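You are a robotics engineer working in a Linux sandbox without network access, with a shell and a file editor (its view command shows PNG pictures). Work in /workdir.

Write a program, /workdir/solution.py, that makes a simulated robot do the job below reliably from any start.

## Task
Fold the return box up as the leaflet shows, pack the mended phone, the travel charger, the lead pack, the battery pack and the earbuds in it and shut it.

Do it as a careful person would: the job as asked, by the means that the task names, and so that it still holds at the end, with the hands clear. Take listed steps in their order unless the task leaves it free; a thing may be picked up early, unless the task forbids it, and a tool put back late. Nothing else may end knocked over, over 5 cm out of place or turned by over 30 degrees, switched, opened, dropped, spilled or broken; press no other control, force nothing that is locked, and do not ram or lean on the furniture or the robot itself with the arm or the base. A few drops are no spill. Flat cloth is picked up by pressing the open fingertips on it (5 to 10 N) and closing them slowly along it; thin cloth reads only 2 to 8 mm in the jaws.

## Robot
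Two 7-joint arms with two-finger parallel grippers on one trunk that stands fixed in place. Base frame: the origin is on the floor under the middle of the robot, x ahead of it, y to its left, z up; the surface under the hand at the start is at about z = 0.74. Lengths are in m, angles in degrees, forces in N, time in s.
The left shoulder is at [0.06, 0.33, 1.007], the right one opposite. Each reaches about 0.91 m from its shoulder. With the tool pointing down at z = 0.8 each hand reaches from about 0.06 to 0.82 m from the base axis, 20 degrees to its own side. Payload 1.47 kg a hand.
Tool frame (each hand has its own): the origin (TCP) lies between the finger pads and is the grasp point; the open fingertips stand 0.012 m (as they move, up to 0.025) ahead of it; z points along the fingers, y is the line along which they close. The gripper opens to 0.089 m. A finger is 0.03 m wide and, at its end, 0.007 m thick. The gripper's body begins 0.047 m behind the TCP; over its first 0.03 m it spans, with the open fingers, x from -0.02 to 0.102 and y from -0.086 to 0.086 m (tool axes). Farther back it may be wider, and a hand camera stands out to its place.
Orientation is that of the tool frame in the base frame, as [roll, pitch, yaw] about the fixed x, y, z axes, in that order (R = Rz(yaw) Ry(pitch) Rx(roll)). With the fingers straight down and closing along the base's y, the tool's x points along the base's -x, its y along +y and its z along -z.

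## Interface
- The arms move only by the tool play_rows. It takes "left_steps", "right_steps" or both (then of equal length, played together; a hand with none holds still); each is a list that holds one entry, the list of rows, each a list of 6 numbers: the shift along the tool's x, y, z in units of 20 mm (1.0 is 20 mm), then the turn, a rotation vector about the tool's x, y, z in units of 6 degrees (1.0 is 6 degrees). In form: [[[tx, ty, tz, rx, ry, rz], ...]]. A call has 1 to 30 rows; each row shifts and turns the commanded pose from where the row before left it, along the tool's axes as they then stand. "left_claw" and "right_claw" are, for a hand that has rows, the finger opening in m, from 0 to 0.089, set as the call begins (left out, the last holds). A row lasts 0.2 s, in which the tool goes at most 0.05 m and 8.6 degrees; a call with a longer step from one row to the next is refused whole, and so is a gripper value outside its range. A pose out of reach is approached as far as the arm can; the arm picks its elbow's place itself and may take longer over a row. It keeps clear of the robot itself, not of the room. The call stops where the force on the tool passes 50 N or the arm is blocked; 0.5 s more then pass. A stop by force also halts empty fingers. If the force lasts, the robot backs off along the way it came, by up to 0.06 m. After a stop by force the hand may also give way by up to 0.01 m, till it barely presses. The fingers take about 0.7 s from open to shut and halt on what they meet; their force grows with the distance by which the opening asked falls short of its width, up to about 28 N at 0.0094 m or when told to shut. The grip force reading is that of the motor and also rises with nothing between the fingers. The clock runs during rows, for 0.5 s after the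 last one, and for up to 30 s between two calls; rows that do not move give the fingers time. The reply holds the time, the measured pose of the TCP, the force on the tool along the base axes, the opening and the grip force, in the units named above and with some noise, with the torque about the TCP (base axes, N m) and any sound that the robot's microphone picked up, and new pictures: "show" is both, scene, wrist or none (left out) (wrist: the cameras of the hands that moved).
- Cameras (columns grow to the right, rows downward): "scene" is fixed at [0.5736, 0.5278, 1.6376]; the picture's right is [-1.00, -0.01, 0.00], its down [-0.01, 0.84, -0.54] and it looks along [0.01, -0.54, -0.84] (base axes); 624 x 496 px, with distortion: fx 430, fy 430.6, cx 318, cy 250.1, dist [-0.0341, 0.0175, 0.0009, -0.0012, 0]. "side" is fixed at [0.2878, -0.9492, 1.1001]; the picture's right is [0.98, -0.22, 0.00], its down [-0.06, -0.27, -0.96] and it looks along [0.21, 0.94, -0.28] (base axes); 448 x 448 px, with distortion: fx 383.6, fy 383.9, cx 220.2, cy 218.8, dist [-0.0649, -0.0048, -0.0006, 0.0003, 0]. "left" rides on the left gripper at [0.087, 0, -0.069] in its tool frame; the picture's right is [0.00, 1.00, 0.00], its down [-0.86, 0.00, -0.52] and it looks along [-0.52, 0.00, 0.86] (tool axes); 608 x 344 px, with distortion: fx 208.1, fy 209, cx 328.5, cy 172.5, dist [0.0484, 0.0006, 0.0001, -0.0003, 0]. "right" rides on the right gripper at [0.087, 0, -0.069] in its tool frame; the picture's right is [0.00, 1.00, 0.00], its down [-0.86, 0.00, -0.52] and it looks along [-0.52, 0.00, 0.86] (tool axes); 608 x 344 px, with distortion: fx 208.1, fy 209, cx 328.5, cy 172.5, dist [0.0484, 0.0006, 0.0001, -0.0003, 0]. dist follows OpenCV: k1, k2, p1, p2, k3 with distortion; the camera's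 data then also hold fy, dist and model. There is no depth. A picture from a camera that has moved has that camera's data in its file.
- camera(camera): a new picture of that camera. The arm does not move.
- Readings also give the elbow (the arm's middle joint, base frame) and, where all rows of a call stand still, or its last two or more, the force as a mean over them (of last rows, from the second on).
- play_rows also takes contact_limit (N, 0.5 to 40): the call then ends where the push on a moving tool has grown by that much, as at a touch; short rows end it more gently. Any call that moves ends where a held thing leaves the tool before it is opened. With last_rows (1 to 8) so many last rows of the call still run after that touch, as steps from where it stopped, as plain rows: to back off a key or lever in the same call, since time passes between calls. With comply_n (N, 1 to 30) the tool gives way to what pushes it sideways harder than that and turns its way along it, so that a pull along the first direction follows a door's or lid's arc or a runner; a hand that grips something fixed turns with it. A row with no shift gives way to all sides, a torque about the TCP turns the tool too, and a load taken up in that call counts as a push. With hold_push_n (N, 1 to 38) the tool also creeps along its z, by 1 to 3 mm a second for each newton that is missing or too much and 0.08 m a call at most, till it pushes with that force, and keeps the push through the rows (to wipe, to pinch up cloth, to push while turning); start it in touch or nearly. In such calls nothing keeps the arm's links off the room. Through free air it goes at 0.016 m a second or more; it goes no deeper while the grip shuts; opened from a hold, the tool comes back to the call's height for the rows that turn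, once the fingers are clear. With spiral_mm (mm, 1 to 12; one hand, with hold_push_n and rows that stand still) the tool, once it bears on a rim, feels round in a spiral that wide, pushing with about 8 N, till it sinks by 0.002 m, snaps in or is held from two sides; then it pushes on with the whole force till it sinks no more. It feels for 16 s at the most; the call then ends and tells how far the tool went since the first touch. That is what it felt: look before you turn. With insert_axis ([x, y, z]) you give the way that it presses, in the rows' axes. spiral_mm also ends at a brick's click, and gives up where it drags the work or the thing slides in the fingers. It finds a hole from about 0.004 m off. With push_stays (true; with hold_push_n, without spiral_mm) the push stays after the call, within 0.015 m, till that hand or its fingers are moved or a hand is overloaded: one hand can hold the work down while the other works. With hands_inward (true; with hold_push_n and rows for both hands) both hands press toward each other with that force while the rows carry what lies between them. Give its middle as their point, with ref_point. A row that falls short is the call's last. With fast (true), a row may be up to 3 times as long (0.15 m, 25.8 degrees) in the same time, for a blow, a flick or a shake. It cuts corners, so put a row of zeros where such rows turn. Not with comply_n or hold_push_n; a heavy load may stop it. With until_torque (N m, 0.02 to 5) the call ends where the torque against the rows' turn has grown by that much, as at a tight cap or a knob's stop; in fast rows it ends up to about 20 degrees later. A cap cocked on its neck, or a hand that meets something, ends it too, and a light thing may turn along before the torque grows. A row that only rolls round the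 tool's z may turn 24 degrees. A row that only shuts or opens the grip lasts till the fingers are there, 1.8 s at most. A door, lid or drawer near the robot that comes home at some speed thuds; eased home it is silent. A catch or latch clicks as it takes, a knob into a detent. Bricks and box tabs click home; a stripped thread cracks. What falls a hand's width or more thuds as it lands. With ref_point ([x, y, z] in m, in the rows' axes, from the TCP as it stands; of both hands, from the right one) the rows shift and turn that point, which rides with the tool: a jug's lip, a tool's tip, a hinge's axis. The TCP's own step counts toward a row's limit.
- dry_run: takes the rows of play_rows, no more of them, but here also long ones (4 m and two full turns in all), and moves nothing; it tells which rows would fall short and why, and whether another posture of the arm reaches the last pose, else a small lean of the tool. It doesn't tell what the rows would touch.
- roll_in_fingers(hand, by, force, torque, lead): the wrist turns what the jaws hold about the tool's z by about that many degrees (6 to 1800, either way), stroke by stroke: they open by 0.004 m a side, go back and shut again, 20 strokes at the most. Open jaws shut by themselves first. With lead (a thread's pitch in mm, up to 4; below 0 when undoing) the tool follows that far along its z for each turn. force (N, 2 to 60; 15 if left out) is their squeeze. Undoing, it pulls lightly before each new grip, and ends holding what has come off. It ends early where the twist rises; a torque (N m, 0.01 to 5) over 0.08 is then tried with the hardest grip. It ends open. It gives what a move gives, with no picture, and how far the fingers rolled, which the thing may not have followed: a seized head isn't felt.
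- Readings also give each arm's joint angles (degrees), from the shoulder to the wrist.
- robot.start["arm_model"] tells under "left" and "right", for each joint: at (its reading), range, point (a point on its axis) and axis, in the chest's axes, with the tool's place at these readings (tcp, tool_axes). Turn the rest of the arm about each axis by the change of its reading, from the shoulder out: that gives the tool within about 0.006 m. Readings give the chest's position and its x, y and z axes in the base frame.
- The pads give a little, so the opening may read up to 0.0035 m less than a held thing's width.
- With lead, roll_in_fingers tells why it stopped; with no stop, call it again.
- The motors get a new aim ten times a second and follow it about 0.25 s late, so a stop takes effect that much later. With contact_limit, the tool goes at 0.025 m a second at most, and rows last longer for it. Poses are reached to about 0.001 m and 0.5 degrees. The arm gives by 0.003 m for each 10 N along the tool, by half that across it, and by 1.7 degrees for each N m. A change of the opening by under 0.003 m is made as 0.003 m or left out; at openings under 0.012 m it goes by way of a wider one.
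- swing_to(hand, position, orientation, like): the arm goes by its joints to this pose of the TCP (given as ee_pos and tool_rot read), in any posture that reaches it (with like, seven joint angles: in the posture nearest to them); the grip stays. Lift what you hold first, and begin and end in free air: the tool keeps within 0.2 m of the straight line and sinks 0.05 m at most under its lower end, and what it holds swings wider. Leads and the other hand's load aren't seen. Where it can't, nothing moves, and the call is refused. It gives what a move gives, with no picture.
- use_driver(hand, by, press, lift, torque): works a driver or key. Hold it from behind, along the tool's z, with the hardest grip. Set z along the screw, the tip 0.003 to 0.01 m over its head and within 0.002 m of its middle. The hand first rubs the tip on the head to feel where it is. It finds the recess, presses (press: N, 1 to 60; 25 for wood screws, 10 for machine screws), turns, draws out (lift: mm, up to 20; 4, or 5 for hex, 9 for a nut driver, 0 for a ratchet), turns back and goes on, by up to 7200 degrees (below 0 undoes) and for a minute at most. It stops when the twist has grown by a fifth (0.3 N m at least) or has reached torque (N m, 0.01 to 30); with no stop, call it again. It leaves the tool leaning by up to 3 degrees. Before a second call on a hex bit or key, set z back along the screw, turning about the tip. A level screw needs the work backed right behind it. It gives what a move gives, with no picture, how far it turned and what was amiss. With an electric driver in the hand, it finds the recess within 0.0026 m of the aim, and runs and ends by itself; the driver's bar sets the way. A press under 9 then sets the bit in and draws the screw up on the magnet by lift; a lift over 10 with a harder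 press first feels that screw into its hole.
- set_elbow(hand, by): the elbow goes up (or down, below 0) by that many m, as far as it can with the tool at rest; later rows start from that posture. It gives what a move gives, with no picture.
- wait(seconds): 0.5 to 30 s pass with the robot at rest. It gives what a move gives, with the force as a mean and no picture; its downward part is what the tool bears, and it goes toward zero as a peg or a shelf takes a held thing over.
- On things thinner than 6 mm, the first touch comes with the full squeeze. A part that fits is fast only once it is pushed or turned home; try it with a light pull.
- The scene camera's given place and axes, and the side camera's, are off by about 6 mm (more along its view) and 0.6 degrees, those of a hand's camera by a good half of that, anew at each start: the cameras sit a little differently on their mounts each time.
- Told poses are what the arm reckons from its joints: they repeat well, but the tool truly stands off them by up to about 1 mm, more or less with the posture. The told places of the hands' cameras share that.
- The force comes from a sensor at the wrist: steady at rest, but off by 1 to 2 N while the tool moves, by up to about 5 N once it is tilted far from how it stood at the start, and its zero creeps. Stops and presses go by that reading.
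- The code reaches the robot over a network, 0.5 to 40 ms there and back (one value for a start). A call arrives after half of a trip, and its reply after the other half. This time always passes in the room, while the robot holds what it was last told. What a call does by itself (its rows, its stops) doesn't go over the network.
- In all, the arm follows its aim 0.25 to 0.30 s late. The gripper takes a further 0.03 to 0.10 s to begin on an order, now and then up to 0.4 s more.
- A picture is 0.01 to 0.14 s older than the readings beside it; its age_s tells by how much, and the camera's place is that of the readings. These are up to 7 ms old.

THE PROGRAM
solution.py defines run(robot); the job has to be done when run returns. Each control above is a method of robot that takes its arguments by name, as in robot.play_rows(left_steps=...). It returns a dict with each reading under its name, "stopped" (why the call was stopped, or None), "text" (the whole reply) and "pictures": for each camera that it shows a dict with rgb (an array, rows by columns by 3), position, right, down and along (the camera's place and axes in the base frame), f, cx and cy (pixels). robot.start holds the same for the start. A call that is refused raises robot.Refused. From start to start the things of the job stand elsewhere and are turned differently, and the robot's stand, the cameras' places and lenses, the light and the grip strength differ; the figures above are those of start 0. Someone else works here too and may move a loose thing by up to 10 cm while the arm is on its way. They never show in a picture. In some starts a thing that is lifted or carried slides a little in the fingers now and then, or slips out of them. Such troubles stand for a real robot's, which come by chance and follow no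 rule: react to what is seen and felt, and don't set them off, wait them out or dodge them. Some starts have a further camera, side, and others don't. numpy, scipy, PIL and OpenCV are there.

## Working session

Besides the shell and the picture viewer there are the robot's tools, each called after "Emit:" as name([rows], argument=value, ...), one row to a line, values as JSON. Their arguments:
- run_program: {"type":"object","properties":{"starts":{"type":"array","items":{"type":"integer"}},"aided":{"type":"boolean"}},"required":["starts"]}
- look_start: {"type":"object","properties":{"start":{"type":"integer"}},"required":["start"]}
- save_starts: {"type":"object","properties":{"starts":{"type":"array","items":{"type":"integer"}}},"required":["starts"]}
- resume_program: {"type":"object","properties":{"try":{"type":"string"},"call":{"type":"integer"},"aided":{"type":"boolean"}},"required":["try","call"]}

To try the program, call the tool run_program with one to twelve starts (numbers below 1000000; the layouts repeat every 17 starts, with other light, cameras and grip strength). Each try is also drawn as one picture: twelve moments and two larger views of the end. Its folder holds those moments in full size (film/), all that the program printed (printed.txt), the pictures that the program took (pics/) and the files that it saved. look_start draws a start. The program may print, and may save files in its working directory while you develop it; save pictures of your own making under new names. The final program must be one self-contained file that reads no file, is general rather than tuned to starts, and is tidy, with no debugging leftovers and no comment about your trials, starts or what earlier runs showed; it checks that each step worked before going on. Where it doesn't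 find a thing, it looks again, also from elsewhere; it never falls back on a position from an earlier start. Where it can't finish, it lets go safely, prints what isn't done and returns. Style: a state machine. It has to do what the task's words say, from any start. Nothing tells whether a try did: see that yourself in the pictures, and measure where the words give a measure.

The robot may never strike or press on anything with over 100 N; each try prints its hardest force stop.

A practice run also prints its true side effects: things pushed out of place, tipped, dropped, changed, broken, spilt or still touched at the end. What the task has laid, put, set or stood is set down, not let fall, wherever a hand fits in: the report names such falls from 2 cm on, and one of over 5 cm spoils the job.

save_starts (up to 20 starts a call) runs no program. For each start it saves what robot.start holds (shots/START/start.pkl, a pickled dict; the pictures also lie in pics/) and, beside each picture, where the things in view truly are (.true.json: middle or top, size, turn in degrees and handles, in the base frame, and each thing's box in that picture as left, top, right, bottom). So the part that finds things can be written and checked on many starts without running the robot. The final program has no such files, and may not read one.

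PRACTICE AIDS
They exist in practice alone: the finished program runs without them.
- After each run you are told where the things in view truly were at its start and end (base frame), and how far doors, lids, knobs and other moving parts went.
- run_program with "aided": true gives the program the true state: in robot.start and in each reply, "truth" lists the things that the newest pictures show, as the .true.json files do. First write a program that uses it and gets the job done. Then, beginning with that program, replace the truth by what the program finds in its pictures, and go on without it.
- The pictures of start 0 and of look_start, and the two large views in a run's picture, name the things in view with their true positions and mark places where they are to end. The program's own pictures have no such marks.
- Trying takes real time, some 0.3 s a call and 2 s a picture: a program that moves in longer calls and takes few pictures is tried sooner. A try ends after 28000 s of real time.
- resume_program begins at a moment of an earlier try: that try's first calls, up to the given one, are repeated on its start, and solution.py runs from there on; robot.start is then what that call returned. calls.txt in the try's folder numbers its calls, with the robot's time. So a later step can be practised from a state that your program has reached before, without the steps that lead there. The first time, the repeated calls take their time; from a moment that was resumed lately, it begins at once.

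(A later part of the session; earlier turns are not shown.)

```bash
cd /workdir && cat src/h_job.py
```

```text
# ---------------------------------------------------------------- the job

class Job:
    """A state machine. After every action LOOK checks the result and chooses the next action."""

    TRIES_ALLOWED = {State.FRONT_WALL: 6, State.PACK: 20}
    TROUBLES_ALLOWED = 16
    CREASE_DWELL = 10

    def __init__(self, robot):
        self.robot, self.arms = robot, Arms(robot)
        self.mounts = {hand: np.zeros(6) for hand in HANDS}
        self.box = self.bench = self.place = self.zone = None
        self.folds, self.things, self.packed = {}, {}, set()
        self.views, self.doubts, self.stray = [], {}, None
        self.steps, self.tries, self.unchecked = list(STEPS), Counter(), False

    @property
    def step(self):
        return self.steps[0]

    def run(self):
        actions = {State.SURVEY: self.survey, State.LOOK: self.look, State.CHOOSE: self.choose,
                   State.INSPECT: self.inspect, State.RETRIEVE: self.retrieve, State.PARK: self.park, State.SLIDE: self.slide,
                   State.SIDE: self.fold_side, State.FRONT_WALL: self.fold_front_wall, State.FOLD: self.fold_panel,
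                   State.RAISE_LID: self.raise_lid, State.PACK: self.pack, State.SHUT: self.shut,
                   State.RECOVER: self.recover}
        state = State.SURVEY
        while state is not State.DONE:
            try:
                state = actions[state]()
            except (Trouble, self.robot.Refused) as trouble:
                print(f'{state.name} ({self.step.name}): {trouble}')
                self.tries['troubles'] += 1
                state = State.RECOVER if self.tries['troubles'] <= self.TROUBLES_ALLOWED else State.DONE
        self.finish()

    def recover(self):
        """Lets go and lifts the hands, one after the other."""
        for hand in sorted(HANDS, key=lambda hand: abs(self.arms.force(hand)[2])):
            self.arms.aim[hand] = self.arms.pose(hand)
            opening = self.arms.opening(hand)
            if opening > 1:
                self.arms.go(hand, jaws=opening + 8, pause=3)
            self.arms.go(hand, self.arms.above(hand, 170), step=25, free=True)
        return State.LOOK if self.bench else State.SURVEY

    def finish(self):
        try:
            if self.steps:
                print('Not done:', ', '.join(step.name for step in self.steps))
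                self.recover()
            self.arms.move({hand: [REST[hand]] for hand in HANDS}, free=True)
        except (Trouble, self.robot.Refused) as trouble:
            print(f'The hands did not reach their rest: {trouble}')

    # ------------------------------------------------------------ moving about the box

    def follow(self, hand, *poses, **options):
        return self.arms.go(hand, *(self.box @ pose for pose in poses), **options)

    def together(self, ways, jaws=None, **options):
        return self.arms.move({hand: [self.box @ pose for pose in way] for hand, way in ways.items()}, jaws, **options)

    def felt(self, hand):
        return self.arms.force(hand) @ self.box[:3, :3]

    def lift(self, height):
        self.arms.move({hand: [self.arms.above(hand, height)] for hand in HANDS}, free=True)

    # ------------------------------------------------------------ looking

    def view(self, hand, picture=None):
        picture = picture or self.arms.picture(hand)
        return View(picture, self.arms.pose(hand), self.arms.opening(hand), self.mounts[hand])

    def views_from(self, poses):
        self.arms.move({hand: [pose] for hand, pose in poses.items()}, dict.fromkeys(poses, 0), pause=2, free=True)
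        return [self.view(hand) for hand in poses]

    def may_lie_at(self, spot):
        """Whether a spot is on the open bench."""
        return self.bench.is_free(spot) and not within(PANELS['floor'].outline, carry(inverse(self.box), [spot]))[0]

    def notice(self, views):
        for name in THINGS:
            pose = None if name in self.packed else find_thing(views, name, self.may_lie_at, self.things)
            if pose is not None:
                self.things[name] = pose

    def search(self, names):
        """Looks from further places for as long as one of the named things is missing."""
        for x, y, lean in ((380, 150, 0), (420, 380, -15), (520, 200, -36), (480, 380, -36)):
            if not set(names) <= set(self.things):
                self.notice(self.views_from({hand: fingertip((x, y * SIGN[hand], 230), attitude(0, lean)) for hand in HANDS}))

    def track(self, ignoring=()):
        """Follows the box through the small shifts that working on it brings about."""
        box = refit_box([self.view(hand) for hand in HANDS], self.box, self.folds,
                        [name for name in PANELS if name not in ignoring])
        if box is None:
            raise Trouble('the box is not where it was')
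        self.box = box

    def wide_views(self):
        return self.views_from(REST) + self.views_from(FAR_LOOKOUT)

    def survey(self):
        """Finds the blank, the things and the bench's room, and how the hand cameras sit on their mounts."""
        start = self.robot.start['pictures']
        views = [self.view(hand, None if self.tries['troubles'] else start.get(hand)) for hand in HANDS]
        for hand in sorted(HANDS, key=lambda hand: SIGN[hand] * self.arms.aim[hand][1, 3]):
            self.arms.swing(hand, REST[hand])
        views += self.wide_views()
        self.box = find_box(views, {})
        if self.box is None:
            raise Trouble('the blank is not in sight')
        for poses in (LOOKOUT, *CLOSE_UPS):
            views += self.views_from({hand: self.box @ poses[hand] for hand in HANDS})
        self.box = fit_box(views, self.box, {}, (9, 4, 2), mounts=list(self.mounts.values()))
        if agreement(views, self.box, {}) < 0.6:
            raise Trouble('the blank does not show clearly')
        self.bench = Bench(views)
        self.notice(views[2:8])
        self.search(THINGS)
        self.bench.map_furnishings(self.box, self.things)
        return State.LOOK

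    def overview(self):
        self.lift(TRAVEL_HEIGHT)
        views = self.views_from({hand: self.box @ LOOKOUT[hand] for hand in HANDS})
        for hand in HANDS:
            if self.arms.is_cramped(hand):
                self.arms.swing(hand, self.box @ LOOKOUT[hand])
        return [self.bench.cropped(view) for view in views]

    def locate(self, views):
        """Measures the box's pose, and the creases that were last worked on. Tells whether it could."""
        expected = {name: angles[0] for name, angles in self.step.folds.items()} if self.unchecked else {}
        result = measure_box(views, self.box, self.folds, expected)
        if result is None:
            return False
        box, self.folds = result
        if self.unchecked and self.step_is_done():
            self.folds.update(self.step.settles)
        if 0 < self.folds.get('back wall', 0) < 60:
            box = fit_box(views, box, self.folds, (5, 3, 2), TRAY_PANELS)
        else:
            box = fit_box(views, box, self.folds, (3, 2))
        self.box, self.unchecked = box, False
        return True

    def step_is_done(self):
        if self.step.state is State.PACK:
            return self.packed == set(THINGS)
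        if self.step.state is State.FRONT_WALL and not self.arms.clicks and self.tries['pressing the tabs'] < 2:
            return False
        return all(self.is_folded(name) for name in self.step.folds)

    def is_folded(self, name):
        return self.folds.get(name, 0) >= self.step.folds[name][1]

    def is_in_berth(self, name, pose):
        size = np.array(THINGS[name].size)
        return (abs(carry(inverse(self.box @ berth_of(name)) @ pose, HULLS[name])) < size * (0.5, 0.5, 1) + (6, 6, 12)).all()

    def loose_things(self):
        return {name: pose for name, pose in self.things.items() if name not in self.packed}

    def look(self):
        views = self.views = self.overview()
        if not self.locate(views) and not self.locate(views + [self.bench.cropped(view) for view in self.wide_views()]):
            self.tries['troubles'] += 4
            raise Trouble('the box is not in sight')
        self.things.update({name: self.box @ berth_of(name) for name in self.packed})
        self.notice(views)
        return State.CHOOSE

    def views_around(self, spot):
        hand = 'left' if spot[1] > 0 else 'right'
        self.arms.go(OTHER[hand], ASIDE[OTHER[hand]])
        views = []
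        for x, y, lean in ROUND_VIEWS:
            pose = fingertip((max(spot[0] + x, 270), spot[1] + y, TRAVEL_HEIGHT), attitude(0, lean), 89)
            self.arms.go(hand, pose, jaws=89, pause=2, free=True)
            views.append(self.view(hand))
        return views

    def inspect(self):
        """Finds out how a thing lies that was packed, has slipped, or was not where it should be."""
        name, spot = self.doubts.popitem()
        spots = lattice(((-120, 120), (-120, 120), (8, 64)), 7) + spot * (1, 1, 0)
        spots, others = spots[self.bench.is_free(spots)], self.others(name)
        pose = find_stray(self.views, name, spots, others)
        if pose is None or not self.is_in_berth(name, pose):
            pose = find_stray(self.views + self.views_around(spot), name, spots, others)
        if pose is None:
            return State.CHOOSE
        if self.is_in_berth(name, pose):
            self.packed.add(name)
            self.things[name] = self.box @ berth_of(name)
            return State.CHOOSE
        self.packed.discard(name)
        nearest = gap(carry(self.box, box_points(self.folds, 10)), *thing_block(name, pose)).min()
        if nearest > 20 and heights_of(name, pose)[1] < THINGS[name].size[2] + 9:
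            self.things[name] = planar(*place_of(pose))
            return State.CHOOSE
        self.things[name], self.stray = pose, name
        return State.RETRIEVE

    def choose(self):
        if self.doubts:
            return State.INSPECT
        while self.steps and self.step_is_done():
            self.steps.pop(0)
        if not self.steps or self.tries[self.step.name] >= self.TRIES_ALLOWED.get(self.step.state, 4):
            return State.DONE
        loose = self.loose_things()
        may_slide = self.is_upright('left side') and not self.folds.get('back wall') and self.tries['slide', self.step.name] < 3
        must_move = self.tries[self.step.name] == 3 and self.tries['slid after', self.step.name] < 3
        self.place = choose_place(self.box, self.folds, self.steps, self.bench, loose, must_move) if may_slide else self.box
        self.zone = work_zone(self.box, self.place, self.folds, self.step)
        if in_the_way(self.zone, loose) and self.tries['park', self.step.name] < 6:
            return State.PARK
        if self.place is not self.box:
            return State.SLIDE
        self.tries[self.step.name] += 1
        self.unchecked = True
        return self.step.state

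    def is_upright(self, name):
        return self.folds.get(name, 0) > 70

    # ------------------------------------------------------------ folding

    def hold(self, fold):
        """Holds the blank down with one hand and brings the other over the panel's edge."""
        holder, beside = OTHER[fold.hand], fold.crease.beside
        self.together({holder: [raised(fold.hold, height) for height in (90, 25, 11, 5)],
                       fold.hand: [beside(90), beside(30)]}, dict.fromkeys(HANDS, 0))
        self.arms.press(holder, fold.force, self.box[:3, :3] @ fold.drift)

    def bench_level(self, hand, crease, zero):
        """The aim's height at which the fingertip beside a panel just touches the bench, or would if that reached so far."""
        lag = (self.arms.pose(hand) - self.arms.aim[hand])[2, 3]
        for level in np.array((-0.4, -1.3, -2.2)) - lag:
            self.follow(hand, crease.beside(level), pause=2)
            push = (self.felt(hand) - zero)[2]
            if push > 0.8:
                return level + excess(push, 1.2) / 3.3
        return 0.3 - lag

    def engage(self, hand, crease, preload, level=None):
        """Pushes a fingertip straight against a flat panel's cut edge, so that friction will take the edge along.

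        Returns the shift of the hand's aim that gives this push, and the force as it reads without any.
        """
        if self.follow(hand, crease.at(crease.span + (6 if level is None else 11), 3), contact_limit=6):
            raise Trouble('something lies beside the panel')
        self.follow(hand, pause=2)
        zero = self.felt(hand)
        if level is None:
            level = self.bench_level(hand, crease, zero)
            shift = level * UP - crease.outward * preload / 1.7
        else:
            shift = level * UP
        self.follow(hand, crease.at(crease.span + 3, level), shifted(crease.at(crease.span, 0), shift), pause=2)
        for _ in range(3):
            force = self.felt(hand) - zero
            error = (force - crease.outward * preload) * (1, 1, 0)
            if length(error) < 2 and force[2] < 3:
                break
            shift += error / 2.2 + UP * excess(force[2], 1.5) / 4
            self.follow(hand, shifted(crease.at(crease.span, 0), shift), pause=2)
        return shift, zero

    def bend(self, name):
        """Breaks a panel's crease by its edge, gets under the edge and bends the panel over."""
        hand, crease, *_, preload, peak = FOLDS[name]
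        span, grip = crease.span, crease.span - 9
        self.track()
        for attempt in range(3):
            if attempt or self.folds.get(name, 0) < 12:
                shift, zero = self.engage(hand, crease, preload + 2 * attempt)
                self.follow(hand, *(shifted(crease.arc(angle, span), shift * (1 + angle / 250))
                                    for angle in (3, 8, 15, 23, 32)), pause=1)
            self.follow(hand, crease.beside(16), crease.beside(5), crease.beside(2), pause=2)
            zero = self.felt(hand)
            self.follow(hand, *(crease.at(span * cos(angle) - np.interp(angle, (45, 90), (5, 0)),
                                          max(1.5, span * sin(angle) - 9))
                                for angle in (15, 22, 30, 38, 48, 58, 70, 82)), pause=2)
            if length(self.felt(hand) - zero) > 1.2:
                break
            self.follow(hand, crease.at(10, span + 12), crease.beside(span + 12), crease.beside(30))
        else:
            raise Trouble(f'the {name} does not come up')
        self.follow(hand, *(crease.arc(angle, grip) for angle in (*np.arange(95, peak - 8, 13), peak - 7, peak)), pause=1)
        if peak > 120:
            self.arms.wait(self.CREASE_DWELL)
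        self.follow(hand, *(crease.arc(angle, grip) for angle in np.arange(peak - 18, 100, -18)),
                    crease.arc(85, span - 4), crease.arc(72, span + 3), raised(crease.arc(72, span + 20), 75), pause=1)

    def fold_panel(self):
        self.hold(FOLDS[self.step.name])
        self.bend(self.step.name)
        return State.LOOK
< truncated lines 309-324 >
... raised(behind_ear(hand, ear, 72), 75))
        return State.LOOK

    def fold_front_wall(self):
        """Stands the front wall up, rolls its inner half over the ears and clicks the tabs into the floor."""
        self.hold(FOLDS['front wall'])
        if self.folds.get('front wall', 0) < 25:
            self.raise_front_wall()
            self.bend_inner_wall()
        else:
            self.catch_front_wall()
        self.roll_inner_wall()
        self.click_tabs()
        return State.LOOK

    def raise_front_wall(self):
        """Kinks the wall by its edge so that the edge stays up, then pushes it upright."""
        hand, crease, *_, preload, _ = FOLDS['front wall']

        def arc(angle, shortening, shift):
            radius = crease.span - shortening
            return shifted(crease.at(radius * cos(angle), radius * sin(angle)), shift)

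        self.track(ignoring=FRONT_PANELS[1:] if self.tries['front wall'] > 1 else ())
        shift, zero = self.engage(hand, crease, preload)
        self.follow(hand, *(arc(angle, np.interp(angle, (0, 5, 12, 20, 26, 30), (0, 1, 4, 8, 12, 19)), shift)
                            for angle in (2, 5, 8, 12, 16, 20, 23, 26, 28, 30)), pause=4)
        self.follow(hand, arc(20, 0, 0), crease.at(crease.span + 11, 28), pause=2)
        self.track(ignoring=FRONT_PANELS)
        shift, zero = self.engage(hand, crease, 6, level=1.5)
        self.follow(hand, *(arc(angle, np.interp(angle, (0, 12, 22, 29, 38, 50), (0, 6, 12, 19, 23.5, 26.5)),
                                shift * np.interp(angle, (12, 29), (1, 0)))
                            for angle in (3, 7, 12, 17, 22, 26, 29, 29, 33, 38, 44, 50, 60, 70, 80, 90, 100, 108)), pause=2)
        if length(self.felt(hand) - zero) < 0.8:
            raise Trouble('the front wall does not come up')
        self.track(ignoring=FRONT_PANELS)

    def bend_inner_wall(self):
        """Begins the roll with shut jaws, as an open fingertip would curl."""
        self.follow('left', astride(-40, 62), astride(-35, 52), astride(-31, 43), step=5)
        self.arms.wait(3)
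        self.follow('left', astride(-31, 50), astride(-31, 58), pause=1)
        self.follow('left', astride(-31, 58, 55), jaws=55, pause=2)

    def catch_front_wall(self):
        """Pushes a wall that has sprung halfway back upright again, with the other finger over the inner wall."""
        wide = astride(-36, 70, 88, 35)
        self.follow('left', shifted(wide, 50 * UP), jaws=88, pause=2)
        self.follow('left', wide, astride(-14, 77, 88, 35), astride(8, 87, 88, 35), step=10)
        self.follow('left', astride(-15, 75, 60, 35), jaws=60, pause=2)

    def roll_inner_wall(self):
        """Closes the jaws on both walls. They close low down and rise as they do, which helps the tabs over the floor."""
        def pinch(*stages):
            for u, height, opening, lean in stages:
                self.follow('left', astride(u, height, opening, lean), jaws=opening, pause=2)
                if self.felt('left')[2] > 30:
                    raise Trouble('the inner wall does not go down')

        pinch((-22, 60, 52, 20), (-17, 48, 53, 20), (-13, 38, 55, 15), (-12, 27, 54, 8), (-17, 16, 48, 3))
        for _ in range(3):
            pinch((-25, 8, 40, 0), (-34, 6, 30, 0), (-42, 6.5, 22, 0), (-48, 8, 16, 0), (-52, 10, 12, 0))
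            self.follow('left', astride(-58.5, 12), jaws=0, pause=4)
            if 5 < self.arms.opening('left') < 12.5:
                return
        raise Trouble('the inner wall does not close up')

    def click_tabs(self):
        """Presses the wall's top while the jaws ease off, so that the tabs slide over their slots and drop in."""
        self.arms.go('right', self.arms.above('right', 70), free=True)
        self.follow('right', raised(WALL_PRESS, 70), WALL_PRESS)
        self.arms.press('right', 35)
        self.tries['pressing the tabs'] += 1
        for opening in (11, 14, 0, 11, 14):
            if not self.arms.clicks:
                self.follow('left', jaws=opening, pause=3)
        self.follow('left', jaws=36, pause=3)
        self.arms.go('left', self.arms.above('left', 100), free=True)
        self.arms.go('right', self.arms.above('right', 100), free=True)

    def raise_lid(self):
        """Takes the lid by a wing and swings it up far enough for the back wall to stay raised."""
        start = self.folds.get('back wall', 0)
        hold = WALL_PRESS if self.packed else FLOOR_HOLD
        self.together({'right': [raised(hold, height) for height in (90, 25, 11, 5)],
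                       'left': [raised(lifted_wing(start, 90), 170), lifted_wing(start, 50)]}, {'right': 0, 'left': 30})
        self.arms.press('right', 15)
        self.follow('left', lifted_wing(start, 20), lifted_wing(start), pause=1)
        self.follow('left', jaws=0, pause=3)
        if not 0.3 < self.arms.opening('left') < 6:
            raise Trouble('the wing is not between the fingers')
        self.follow('left', *(lifted_wing(angle) for angle in np.linspace(start, 84, 11)))
        self.arms.wait(2)
        self.follow('left', *(lifted_wing(angle) for angle in (72, 60, 50, 42)))
        self.follow('left', jaws=30, pause=3)
        self.follow('left', lifted_wing(42, 50), fingertip((100, 130, 170), attitude(0)))
        return State.LOOK

    def slide(self):
        """Takes the box by its left side and slides it to where the next step can be done."""
        self.tries['slide', self.step.name] += 1
        self.tries['slid after', self.step.name] = self.tries[self.step.name]
        self.follow('left', shifted(SIDE_GRIP, 60 * UP), jaws=30)
        self.arms.go('right', REST['right'])
        self.follow('left', SIDE_GRIP, pause=1)
        self.follow('left', jaws=0, pause=3)
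        if not 0.3 < self.arms.opening('left') < 6:
            raise Trouble('the side is not between the fingers')
        way = [planar(*values) for values in np.linspace(place_of(self.box), place_of(self.place), 6)]
        self.arms.go('left', *(shifted(box @ SIDE_GRIP, UP) for box in way), step=12, pause=1)
        self.box = self.place
        self.follow('left', jaws=30, pause=3)
        return State.LOOK

    # ------------------------------------------------------------ carrying things

    def others(self, name):
        return {other: pose for other, pose in self.things.items() if other != name}

    def blocks_beside(self, name):
        return [thing_block(*entry) for entry in self.others(name).items()]

    def plan(self, name, source, goals, grips=None):
        blocks = self.blocks_beside(name) + box_blocks(self.box, self.folds)
        return plan_transfer(grips or flat_grips(name), source, goals, self.bench, blocks)

    def free_spots(self, name):
        card = box_points(self.folds)
        zone = np.r_[self.zone, carry(self.box, card), carry(self.place, card)]
        return parking_goals(name, self.things[name], self.box, zone, self.bench, self.blocks_beside(name))

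    def parking_plan(self, name):
        return self.plan(name, self.things[name], self.free_spots(name))

    def packing_plan(self, name):
        """Straight into the box, or first to a spot where the thing can be taken with a better grip."""
        berths = [(0, self.box @ berth_of(name) @ planar(0, 0, turn)) for turn in (0, 180)]
        direct = self.plan(name, self.things[name], berths)
        if direct.cost < 20 or self.tries['carry', name] > 2:
            return direct
        first = self.parking_plan(name)
        return first if first.cost + self.plan(name, first.goal, berths).cost + 5 < direct.cost else direct

    def park(self):
        self.tries['park', self.step.name] += 1
        name = in_the_way(self.zone, self.loose_things())[0]
        return self.convey(name, self.approach(name, self.parking_plan))

    def pack(self):
        name = next(name for name in THINGS if name not in self.packed)
        self.search([name])
        if name not in self.things:
            self.doubts[name] = self.box[:3, 3]
            raise Trouble(f'the {name} is not in sight')
        return self.convey(name, self.approach(name, self.packing_plan))

    def retrieve(self):
        """Takes a thing that has fallen in, on or against the box, and lays it flat on the bench."""
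        name, source = self.stray, self.things[self.stray]
        self.tries['troubles'] += 1
        goals = [(cost, goal @ laid_over(name, source)) for cost, goal in self.free_spots(name)]
        transfer = self.plan(name, source, goals, list(stray_grips(name, source, 8 * self.tries['missed', name])))
        self.hover(transfer, source, max(HOVER_HEIGHT, heights_of(name, source)[1] + 10))
        return self.convey(name, transfer)

    def hover(self, transfer, source, height):
        hand, tool = transfer.hand, drawn_back(source @ transfer.grip.pose)
        self.lift(TRAVEL_HEIGHT)
        self.arms.go(OTHER[hand], ASIDE[OTHER[hand]])
        self.arms.go(hand, raised(tool, TRAVEL_HEIGHT), raised(tool, height), jaws=transfer.grip.opening, pause=2, free=True)

    def approach(self, name, plan_for):
        """Brings the open jaws over a thing, following it if it turns out to lie elsewhere. Returns the plan."""
        self.doubts[name] = self.things[name][:3, 3]
        for _ in range(4):
            transfer, known = plan_for(name), self.things[name]
            hand = transfer.hand
            self.hover(transfer, known, HOVER_HEIGHT)
            seen = find_thing([self.view(hand)], name, self.may_lie_at, self.things)
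            if seen is None:
                self.arms.go(hand, self.arms.above(hand, 120), pause=2, free=True)
                seen = find_thing([self.view(hand)], name, self.may_lie_at, self.things)
            if seen is None:
                del self.things[name]
                raise Trouble(f'the {name} is not where it was')
            self.things[name] = min((seen @ planar(0, 0, turn) for turn in (0, 180)), key=lambda pose: length(pose - known))
            away, turned = mismatch(known, seen)
            if away < 8 and turned < 10:
                self.arms.go(hand, *(raised(drawn_back(self.things[name] @ transfer.grip.pose), height) for height in (45, 0)))
                return transfer
        raise Trouble(f'the {name} does not lie still')

    def convey(self, name, transfer):
        """Picks a thing up from under the open jaws and sets it down at the goal of a plan."""
        _, hand, grip, goal = transfer
        self.tries['carry', name] += 1
        source = self.things.pop(name)
        self.doubts[name] = source[:3, 3]
        if self.arms.go(hand, drawn_back(source @ grip.pose), source @ grip.pose, contact_limit=6):
            self.arms.go(hand, self.arms.aim[hand] @ frame((0, 0, -2)))
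        self.arms.go(hand, jaws=0, pause=4)
        if abs(self.arms.opening(hand) - grip.width) > min(8, grip.width / 4):
            self.tries['missed', name] += 1
            raise Trouble(f'the {name} is not between the fingers')
        tool = self.arms.aim[hand]
        held = inverse(source) @ tool
        way = plan_way(name, transfer._replace(grip=grip._replace(pose=held)), source, self.box, self.folds, self.bench)
        try:
            self.bring(hand, way, goal @ held, tool)
        finally:
            self.doubts[name] = self.arms.pose(hand)[:3, 3]
        self.things[name] = goal
        if self.is_in_berth(name, goal):
            self.packed.add(name)
        elif tilt_of(source) < 1:
            del self.doubts[name]
        return State.LOOK

    def bring(self, hand, way, end, start):
        """Carries a load along a way and sets it down at the end; where that fails, back at the start."""
        width = self.arms.opening(hand)
        try:
            self.arms.go(hand, *way, pause=2, free=True, holding=True)
            self.set_down(hand, end, width)
        except Slipped:
            raise
        except Trouble:
            reached = np.argmin([length((pose - self.arms.aim[hand])[:2, 3]) for pose in way])
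            self.arms.go(hand, *way[reached::-1], free=True, holding=True)
            self.set_down(hand, start, width)
            self.doubts.update({name: self.things[name][:3, 3] for name in self.packed})
            raise

    def set_down(self, hand, tool, width):
        """Lowers a load until it rests, and lets go if that is where it should."""
        self.arms.go(hand, shifted(tool, 50 * UP), shifted(tool, 26 * UP), holding=True)
        for limit in (3, 7):
            self.arms.go(hand, shifted(tool, -1.5 * UP), contact_limit=limit, holding=True)
            if (self.arms.pose(hand) - tool)[2, 3] < 12:
                break
        else:
            raise Trouble('something is in the way of the load')
        if abs(self.arms.opening(hand) - width) > 6:
            raise Slipped('the load left the fingers')
        self.arms.go(hand, jaws=width + 5, pause=3)
        away = drawn_back(self.arms.aim[hand])
        self.arms.go(hand, away, raised(away, 80), pause=1, free=True)

    # ------------------------------------------------------------ shutting

    def shut(self):
        """One hand pushes the lid over; the other keeps the box from sliding, then tucks the flap in."""
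        self.together({'left': [lid_pusher(205, 175)], 'right': [tucker(-75, 120, -22)]},
                      {'left': 0, 'right': TUCK_OPENING})
        self.together({'left': [lid_pusher(205, 100), lid_pusher(195, 70)],
                       'right': [tucker(-75, 40, -22), tucker(-63.5, 40, -22)]})
        self.follow('left', *(lid_pusher(59.5 + 159 * cos(angle), 159 * sin(angle) - 25) for angle in range(40, 91, 10)))
        self.follow('left', *(on_lid(angle, radius) for angle, radius in
                              ((10, 80), (20, 75), (30, 68), (40, 60), (50, 55), (56, 50), (60, 50))), pause=1)
        self.check_push('left', 15)
        hinge_u, _, hinge_height = LID_HINGE + rotation((0, -60, 0)) @ (0, 0, LID_DEPTH)
        self.follow('right', tucker(-90, 45, -22), tucker(-85, 78))
        self.follow('right', *(tucker(hinge_u - FLAP_DEPTH * sin(angle) - CARD / 2,
                                      max(54, hinge_height + FLAP_DEPTH * cos(angle) - 12))
                               for angle in (113, 122, 130, 138, 146, 154, 162)), pause=1)
        self.check_push('right', 20)
        for angle, u in ((66, -49), (72, -49), (78, -51)):
            self.together({'left': [on_lid(angle, 50)], 'right': [tucker(u, 54)]}, pause=1)
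            self.check_push('left', 25)
        self.follow('right', tucker(-65, 56), tucker(-65, 85))
        self.follow('left', on_lid(84, 50))
        self.follow('right', tucker(-38, 85), tucker(-38, 65), tucker(-38, 56))
        self.arms.press('right', 12)
        self.follow('left', lid_pusher(0, 100, 25))
        self.arms.wait(8)
        return State.LOOK

    def check_push(self, hand, limit):
        if length(self.arms.force(hand)) > limit:
            raise Trouble('the lid jams')


def run(robot):
    Job(robot).run()
```

```bash
cd /workdir && cat src/g_plans.py src/d_things.py
```

```text
# ---------------------------------------------------------------- where to work on the box

HAND_CORNERS = hand_outline(0, 200)
SHUT_HAND = hand_outline(0, 12)
BESIDE_LID = lattice(((80, 215), (-150, 150), (0, 0)), 12)


def hindrance(boxes, step, bench, spare=0.0):
    """For each pose of the box, by how much it lacks the reach, room and support that a step needs."""
    worst = 0
    for hand, pose in step.poses:
        tools = boxes @ pose
        points = carry(tools, HAND_CORNERS)
        cramped = excess(10 + spare, bench.room(points).min(1)) + excess(bench.STAND_FRONT + spare, tools[:, 0, 3])
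        foremost = np.where(points[..., 2] < 0.5, points[..., 0], 0).max(1)
        on_edge = excess(14 + spare / 2, abs(foremost - bench.edge + 4))
        worst = np.maximum(worst, strain(tools, hand, spare) + cramped + on_edge)
    front = carry(boxes, corners((-61.5,), (-111.5, 0, 111.5), (0,)))[..., 0] - bench.edge
    return worst + excess(np.add((-35, 4, -35), spare / 2), front).max(1)


def sweep_of(box, place, folds):
    """The points that the box, and the fingers which slide it, pass through on the way to a place."""
    points = np.r_[box_points(folds), carry(SIDE_GRIP, hand_outline(30, 30))]
    way = np.array([planar(*values) for values in np.linspace(place_of(box), place_of(place), 9)])
    return carry(way, points).reshape(-1, 3)


def work_zone(box, place, folds, step):
    """The points near the bench that have to be free of things for a step done at a place."""
    points = [carry(place @ pose, SHUT_HAND) for _, pose in step.poses]
    if place is not box:
        points.append(sweep_of(box, place, folds))
    if step.state is State.RAISE_LID:
        points.append(carry(place, BESIDE_LID))
    points = np.concatenate(points)
    return points[points[:, 2] < 40]


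def in_the_way(zone, things):
    return [name for name, pose in things.items() if len(zone) and gap(zone, *thing_block(name, pose)).min() < 7]


def choose_place(box, folds, steps, bench, things, must_move):
    """Where the box should lie for the next step: as it lies if that will do, else where most steps can be done."""
    if hindrance(box[None], steps[0], bench)[0] < 1 and not must_move:
        return box
    places = corners(bench.edge + np.arange(65, 260, 8), np.arange(-120, 201, 20), np.arange(-16, 41, 4))
    boxes = np.array([planar(*values) for values in places])
    distance = length((places - place_of(box)) * (1, 1, 2), axis=1)
    cost = 3 * hindrance(boxes, steps[0], bench, 8) + distance / 25 + must_move * excess(40, distance)
    best = np.argsort(cost)[:1200]
    boxes, cost, card = boxes[best], cost[best], carry(boxes[best], box_points(folds))
    cost += 3 * (excess(15, bench.room(card).min(1)) + excess(bench.STAND_FRONT + 20, card[..., 0].min(1)))
    for step in steps[1:]:
        cost += np.minimum(hindrance(boxes, step, bench, 5), 12) / 3
    best = np.argsort(cost)[:60]
    moved = [len(in_the_way(work_zone(box, place, folds, steps[0]), things)) for place in boxes[best]]
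    place = boxes[best[np.argmin(cost[best] + 3 * np.array(moved))]]
    return box if length((place_of(place) - place_of(box)) * (1, 1, 3)) < 8 else place


# ---------------------------------------------------------------- how to carry a thing

# pose: the tool's, in the thing's frame. width: the thing's between the jaws. opening: theirs as they come down.
Grip = namedtuple('Grip', 'cost pose width opening')
# goal: the thing's pose once it is set down.
Transfer = namedtuple('Transfer', 'cost hand grip goal')
HOVER_HEIGHT = 62.0
CARRY_HEIGHT = 56.0
TRAVEL_HEIGHT = 165.0


def flat_grips(name):
    """The ways to take a thing from above, upright or tilted about the line on which the jaws close."""
    width, depth, height = THINGS[name].size
    for heading, across, cost in ((90, width, 0), (-90, width, 0), (0, depth, 2), (180, depth, 2)):
        for tilt in (0, -14, 14, -28, 28) if across < 75 else ():
            axes = attitude(heading, tilt * cos(heading), tilt * sin(heading))
            level = (height - 11 if across > 60 else 5) + 12 * abs(sin(tilt))
            yield Grip(cost + abs(tilt) / 5, fingertip((0, 0, level), axes, across), across, across + 16)


def stray_grips(name, pose, whim):
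    """The ways to take a thing however it lies: by any two faces that are steep enough.

    `whim` varies their costs, so that a grip that has failed is not chosen for ever.
    """
    size, hull, chance = THINGS[name].size, carry(pose, HULLS[name]), np.random.default_rng(whim)
    middle = hull.mean(0)
    for index, sign, lean in itertools.product(range(3), (1, -1), (0, -18, 18)):
        closing, width = sign * pose[:3, index], size[index]
        if width > 75 or abs(closing[2]) > 0.72:
            continue
        down = rotation(closing * lean) @ unit(closing * closing[2] - UP)
        axes = np.transpose([np.cross(closing, down), closing, down])
        half_length, _, half_depth = ((hull - middle) @ axes).max(0)
        for aside, (spare, offset) in itertools.product((0, -0.4, 0.4), ((16, 0), (16, -5), (16, 5), (7, 0))):
            tool = fingertip(middle + axes @ (aside * half_length, offset, min(4, 18 - half_depth)), axes, width)
            lowest = carry(tool, hand_outline(width + spare, 200))[:, 2].min()
            cost = (abs(lean) / 6 + 10 * abs(closing[2]) + 8 * abs(aside) + (16 - spare + abs(offset)) / 2
                    + 6 * (index == 2) + 2 * excess(5, lowest) + chance.uniform(0, whim))
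            yield Grip(cost, inverse(pose) @ shifted(tool, excess(5, lowest) * UP), width, width + spare)


def awkwardness(hand, tool, opening, bench, blocks):
    """By how much a hand that comes down to a pose lacks reach and room."""
    tools = np.array([tool, drawn_back(tool), *(raised(drawn_back(tool), height) for height in (HOVER_HEIGHT, 120))])
    points = carry(tools[:3], hand_outline(opening, 14)).reshape(-1, 3)
    gaps = np.array([min(gap(points, *block).min() for block in blocks), bench.room(points).min() - 3])
    return (strain(tools, hand).max() + stretch(tool, hand) / 200 + np.sum(excess(7, gaps) + 3 * excess(1, gaps))
            + excess(200, length((tool - ASIDE[OTHER[hand]])[:2, 3])) / 5)


def plan_transfer(grips, pose, goals, bench, blocks):
    """The easiest way to bring a thing to one of the goals, which come with a cost each."""
    picks = [(grip.cost + awkwardness(hand, pose @ grip.pose, grip.opening, bench, blocks), hand, grip)
             for grip in grips for hand in HANDS if strain(pose @ grip.pose, hand) < 150]
    best = Transfer(np.inf, None, None, None)
    for (cost, hand, grip), (extra, goal) in itertools.product(sorted(picks, key=lambda pick: pick[0]), goals):
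        if cost + extra + strain(goal @ grip.pose, hand) < best.cost - 2:
            total = cost + extra + awkwardness(hand, goal @ grip.pose, grip.width + 5, bench, blocks)
            best = min(best, Transfer(total, hand, grip, goal), key=lambda transfer: transfer.cost)
    if best.hand is None:
        raise Trouble('a thing lies out of reach')
    return best


def parking_goals(name, pose, box, zone, bench, others):
    """Free spots within either hand's reach, the better the nearer they are and the farther from the zone."""
    radius = length(THINGS[name].size[:2]) / 2
    spots = GRID[::5, ::5].reshape(-1, 3)
    spots = spots[(spots[:, 0] > bench.edge + radius + 15) & (bench.room(spots) > radius + 25)]
    distance = cKDTree(zone[:, :2]).query(spots[:, :2])[0] - radius
    cost = excess(100, distance) / 8 + excess(25, distance) + length(spots - pose[:3, 3], axis=1) / 80
    for block in others:
        cost += excess(radius + 30, gap(spots, *block))
    costs = [cost + np.interp(length((spots - SHOULDERS[hand])[:, :2], axis=1), (580, 680, 1500), (0, 6, 400))
             for hand in HANDS]
    return [(cost[index] + extra, planar(*spots[index, :2], yaw)) for cost in costs for index in np.argsort(cost)[:7]
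            for extra, yaw in ((0, yaw_of(pose)), *((1, yaw_of(box) + turn) for turn in (0, 90, 180, 270)))]


def laid_over(name, pose):
    """How a thing that lies aslant stands on the bench after the hand has turned it flat as far as it can."""
    axes = rotation(unit(np.cross(pose[2, :3], UP)) * excess(tilt_of(pose), 35))
    return frame(-heights_of(name, frame(axes=axes))[0] * UP, axes)


def level_way(start, stations, turn, turning_leg):
    """Tool poses from a start through some points; on one leg the tool turns about the upright."""
    way = [start]
    for leg, station in enumerate(stations):
        before, angle = way[-1], turn * (leg == turning_leg)
        count = 1 + int(max(length(station - before[:3, 3]) / 36, abs(angle) / 8))
        way += [frame(before[:3, 3] + share * (station - before[:3, 3]), planar(0, 0, share * angle)[:3, :3] @ before[:3, :3])
                for share in np.linspace(0, 1, count + 1)[1:]]
    return way


def plan_way(name, transfer, source, box, folds, bench):
    """The tool poses that take a lifted thing to above its goal: straight, round the raised lid, or else over it."""
    _, hand, (_, grip, width, _), goal = transfer
    start = shifted(source @ grip, max(CARRY_HEIGHT - heights_of(name, source)[0], 15) * UP)
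    end = frame(np.r_[(goal @ grip)[:2, 3], start[2, 3]], (goal @ grip)[:3, :3])
    outline = np.r_[hand_outline(width, 25), carry(inverse(grip), lattice(zip(*thing_block(name, source)[1:]), 14))]
    card = carry(box, box_points(folds, 10))
    lid = cKDTree(card[card[:, 2] > CARRY_HEIGHT - 4])
    (u, v, z), (end_u, end_v, _) = carry(inverse(box), [start[:3, 3], end[:3, 3]])
    detours = [[], [(u, v, z + 95), (end_u, end_v, z + 95)]]
    detours += [[(u + out, lane, z), (inlet, lane, z)] for lane in (v, -240, -205, -175, 175, 205, 240)
                for out in (0, -60, 60) for inlet in (end_u, -30)]
    courses = [np.r_[carry(box, np.reshape(detour, (-1, 3))), [end[:3, 3]]] for detour in detours]
    efforts = [length(np.diff(np.r_[[start[:3, 3]], course], axis=0) * (1, 1, 8), axis=1).sum() / 50 for course in courses]
    turn = (angles_of(end, hand) - angles_of(start, hand))[0]
    best = np.inf, None
    for effort, course in sorted(zip(efforts, courses), key=lambda pair: pair[0]):
        for leg in range(len(course)) if effort < best[0] - 1 else ():
            way = np.array(level_way(start, course, turn, leg))
            points = carry(way, outline)
            nearest = np.minimum(lid.query(points, distance_upper_bound=20)[0], bench.room(points) + 6).min(1)
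            cost = effort + np.sum(excess(18, nearest) ** 2 / 10 + strain(way, hand) / 10)
            best = min(best, (cost, list(way)), key=lambda pair: pair[0])
    return best[1]


# ---------------------------------------------------------------- seeing the things

Sighting = namedtuple('Sighting', 'pose support share')


def contrast(view, name):
    """An image in which a thing is brighter than both the wood and the card."""
    if name == 'earbuds':
        return 1.1 * view.red + 0.7 * view.blue
    return view.colour @ np.float32({'mended phone': (-0.8, 0, 0.2), 'travel charger': (-0.8, 0, 0),
                                     'lead pack': (2, -2, 0), 'battery pack': (-1, 0.3, 0)}[name])


def stain(view, name):
    """The pixels that have a thing's colour."""
    red, blue, bright = view.red, view.blue, view.colour[..., 1]
    return {
        'mended phone': (blue - red > 0.8) & (blue > 0.45) & (bright < 1.3),
        'travel charger': (bright < 0.7) & (blue > 0.17) & (blue - red < 0.85) & (red > -0.5),
        'earbuds': (red > -0.03) & (blue > 0.25),
        'lead pack': (red > 0.1) & (blue < 0.15),
        'battery pack': (red < -0.5) & (blue < 0.45),
    }[name].astype(np.uint8) * view.clear


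def silhouette(view, name, pose):
    """Points on a thing's outline in the picture: in its own frame, as pixels, and their normals."""
    hull = HULLS[name]
    pixels = view.project(carry(pose, hull))
    order = cv2.convexHull(pixels.astype(np.float32), returnPoints=False).ravel()
    order = np.r_[order, order[0]]
    run = np.r_[0, np.cumsum(length(np.diff(pixels[order], axis=0), axis=1))]
    stations = np.linspace(0, run[-1], 64, endpoint=False)
    points, ahead = (np.stack([np.interp(stations + lead, run, axis) for axis in hull[order].T], 1)
                     for lead in (0, 0.1))
    pixel, ahead = view.project(carry(pose, [points, ahead]))
    normal = unit((ahead - pixel) @ [[0, 1], [-1, 0]])
    return points, pixel, normal * np.sign(np.sum(normal * (pixel - pixel.mean(0)), 1, keepdims=True))


def fit_thing(view, name, place):
    """Fits the outline of a thing that lies flat to the picture's edges."""
    start = place = np.array(place, float)
    _, pixel, normal = silhouette(view, name, planar(*start))
    light = np.median(sample(view.colour[..., 0], (pixel + 6 * normal)[None]))
    image = contrast(view, name) * (1.3 if name == 'earbuds' else 1.2 / np.clip(light, 0.3, 1))
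    for reach in (5, 3, 2, None):
        points, pixel, normal = silhouette(view, name, planar(*place))
        offset, found = snap(image, pixel, normal, reach or 2)
        shown = sample(view.clear, pixel[None])[0] > 0
        found &= shown
        if reach is None:
            return Sighting(planar(*place), found.sum() / max(shown.sum(), 1), shown.mean())
        target = (pixel + offset[:, None] * normal)[found]

        def misfit(change):
            pixels = view.project(carry(planar(*start + change), points[found]))
            return np.r_[np.sum((pixels - target) * normal[found], 1), change / 100]

        place = start + least_squares(misfit, place - start, loss='cauchy', f_scale=reach / 3,
                                      x_scale='jac', max_nfev=10, ftol=1e-3).x


def best_match(view, name, spot):
    """The place and yaw near a spot at which a thing's outline parts the picture most sharply."""
    image = contrast(view, name)
    height = THINGS[name].size[2] / 2
    middle = view.project(spot + height * UP)
    scale = view.focal[0] / length(spot - view.camera[:3, 3])
    shifts = corners(*[np.linspace(-1, 1, 21) * scale * max(THINGS[name].size) * 0.3] * 2)
    best = -np.inf, None
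    for yaw in range(0, 180, 10):
        _, pixel, normal = silhouette(view, name, shifted(planar(0, 0, yaw), spot))
        pixel, normal = pixel[::2] + shifts[:, None], normal[::2] * max(1.5, 2.5 * scale)
        drop = np.clip(sample(image, pixel - normal) - sample(image, pixel + normal), -0.3, 0.3)
        scores = np.where(sample(view.clear, pixel) > 0, drop, 0.08).mean(1)
        if scores.max() > best[0]:
            best = scores.max(), (*view.on_level(middle + shifts[scores.argmax()], height)[:2], yaw)
    return best[1]


def coloured_spots(view, name):
    """The points on the bench at which a picture shows a patch of a thing's colour and size."""
    size = THINGS[name].size
    _, _, boxes, middles = cv2.connectedComponentsWithStats(
        cv2.morphologyEx(cv2.medianBlur(stain(view, name), 3), cv2.MORPH_CLOSE, disc(3)))
    for (_, _, wide, high, area), middle in zip(boxes[1:], middles[1:]):
        spot = view.on_level(middle, size[2] * 0.7)
        scale = view.focal[0] / ((spot - view.camera[:3, 3]) @ view.camera[:3, 2])
        if area > 0.08 * size[0] * size[1] * scale ** 2 and max(wide, high) < 2 * length(size) * scale:
            yield spot


def sightings(view, name, may_lie_at, hints):
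    """Whatever in a picture has the colour and shape of a thing that lies flat on the bench."""
    coloured = stain(view, name)
    plain = (abs(view.red + 0.1) < 0.27) & (view.blue < 0.55) & (view.colour[..., 1] > 0.25) & (coloured == 0)
    for spot in (*coloured_spots(view, name), *(spot for spot in hints if view.sees(spot[None])[0])):
        if not may_lie_at(spot):
            continue
        sighting = fit_thing(view, name, best_match(view, name, spot * (1, 1, 0)))
        if sighting.support < 0.6 or sighting.share < 0.55:
            continue
        inside = fill(np.zeros_like(coloured), view.project(carry(sighting.pose, HULLS[name])))
        ring = (cv2.dilate(inside, disc(6)) - cv2.dilate(inside, disc(3))) & view.clear
        rim = (cv2.dilate(inside, disc(3)) - cv2.erode(inside, disc(1))) & view.clear
        is_screen = name == 'travel charger' and stain(view, 'mended phone')[rim > 0].mean() > 0.15
        if coloured[inside & view.clear > 0].mean() > 0.1 and plain[ring > 0].mean() > 0.6 and not is_screen:
            yield sighting


def find_thing(views, name, may_lie_at, known):
    """A thing's pose: the nearest sighting among those that agree best, or None.

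    `known` tells where things last lay. The phone's dark screen is easily taken for the charger.
    """
    hints = [known[name][:3, 3]] if name in known else []
    found = [(sighting, length(sighting.pose[:3, 3] - view.camera[:3, 3]))
             for view in views for sighting in sightings(view, name, may_lie_at, hints)]
    if name == 'travel charger' and 'mended phone' in known:
        phone = thing_block('mended phone', known['mended phone'])
        found = [entry for entry in found if gap(entry[0].pose[:3, 3], *phone) > 8]

    def merit(entry):
        votes = sum((other.support - 0.6) * other.share for other, _ in found
                    if mismatch(other.pose, entry[0].pose)[0] < 20)
        return votes + entry[0].support * entry[0].share - entry[1] / 1000

    return max(found, key=merit)[0].pose if found else None


def edge_marks(kind):
    """Points along a thing's edges, about its middle, and the normals of the two faces that meet at each."""
    half, marks = np.divide(kind.size, 2) - kind.rounding[1], []
    for along, first, second in (np.roll(np.eye(3), shift, 0) for shift in range(3)):
        count = round(half @ along / 6)
        for a, b, share in corners((-1, 1), (-1, 1), (np.arange(count) + 0.5) / count * 1.8 - 0.9):
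            marks.append(((share * along + a * first + b * second) * half, a * first, b * second))
    return np.swapaxes(marks, 0, 1)


def likeness(view, name, others):
    """An image that falls by about one across a thing's outline, and is NaN where it tells nothing."""
    clear = view.clear.copy()
    if name == 'travel charger':
        image = -2 * np.log(view.colour.max(-1))
        for other, pose in others.items():
            fill(clear, view.project(carry(pose, HULLS[other] * 1.1)), 0)
    else:
        image = np.zeros(clear.shape)
        patches = cv2.morphologyEx(cv2.medianBlur(stain(view, name), 3), cv2.MORPH_CLOSE, disc(4))
        for contour in cv2.findContours(patches, cv2.RETR_EXTERNAL, cv2.CHAIN_APPROX_SIMPLE)[0]:
            fill(image, contour)
    return np.where(clear, cv2.GaussianBlur(image, (0, 0), 0.8), np.nan).astype(np.float32)


def outline_scores(view, image, name, poses, blur):
    """How well a thing's outline follows an image, for each of many poses of its middle.

    The charger is as dark as its shadow, or glints, so any step on any of its edges counts.
    """
    points, first, second = edge_marks(THINGS[name])
    rays = carry(inverse(poses), view.camera[None, :3, 3]) - points
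    a, b = np.sum(rays * first, -1, keepdims=True), np.sum(rays * second, -1, keepdims=True)
    normals, on_rim = unit(np.sign(b) * (b * first - a * second)), a * b < 0
    points = points + normals * on_rim * THINGS[name].rounding[1]
    inner, outer = (sample(image, view.project(carry(poses, points + normals * out))) for out in (-blur, blur))
    steps, counted = np.clip(inner - outer, -1, 1), on_rim
    if name == 'travel charger':
        steps, counted = np.maximum(steps, -steps / (1 + on_rim[..., 0])), np.maximum(a, b) > 0
    return np.mean(np.nan_to_num(steps, nan=0.25), 1, where=counted[..., 0])


def find_stray(views, name, spots, others):
    """The pose of a thing that lies in any way at one of the spots, or None. Guesses are bred until they fit."""
    size, chance = np.array(THINGS[name].size), np.random.default_rng(0)
    images = [likeness(view, name, others) for view in views]
    votes = sum(sample(cv2.GaussianBlur(np.nan_to_num(image), (0, 0), 8), view.project(spots[None]))[0]
                for view, image in zip(views, images))
    middles = spots[chance.choice(np.argsort(-votes)[:150 if name == 'travel charger' else 25], 9000)]
    turns = (Rotation.from_rotvec(chance.normal(size=(9000, 3)) * chance.uniform(0, 0.5, (9000, 1)))
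             * Rotation.from_rotvec(chance.uniform(0, np.pi, (9000, 1)) * UP)
             * Rotation.from_rotvec(np.resize(np.diag((1, 1, 0)) * np.pi / 2, (9000, 3))))
    for blur, kept in zip(np.geomspace(6, 1.8, 14), np.geomspace(400, 8, 14).astype(int)):
        poses = np.tile(np.eye(4), (len(middles), 1, 1))
        poses[:, :3, :3], poses[:, :3, 3] = turns.as_matrix(), middles
        lowest = carry(poses, HULLS[name] - size / 2 * UP)[..., 2].min(1)
        poses[:, 2, 3] += excess(0, lowest)
        scores = np.mean([outline_scores(*pair, name, poses, blur) for pair in zip(views, images)], 0)
        scores -= excess(lowest, CARD) / 400
        parents = np.resize(np.argsort(-scores)[:kept], 500 + 6 * kept)
        noise = chance.normal(size=(len(parents), 6)) * chance.uniform(0, blur, (len(parents), 1))
        noise[:kept] = 0
        middles = poses[parents, :3, 3] + 0.7 * noise[:, :3]
        turns = Rotation.from_rotvec(noise[:, 3:] * 2 / size.max()) * turns[parents]
    pose = poses[parents[0]]
    pose = pose @ frame(axes=rotation((180 * (pose[2, 2] < 0), 0, 0))) @ frame(-size / 2 * UP)
    global SCORE; SCORE = scores.max()
    return pose if scores.max() > 0.42 else None
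```

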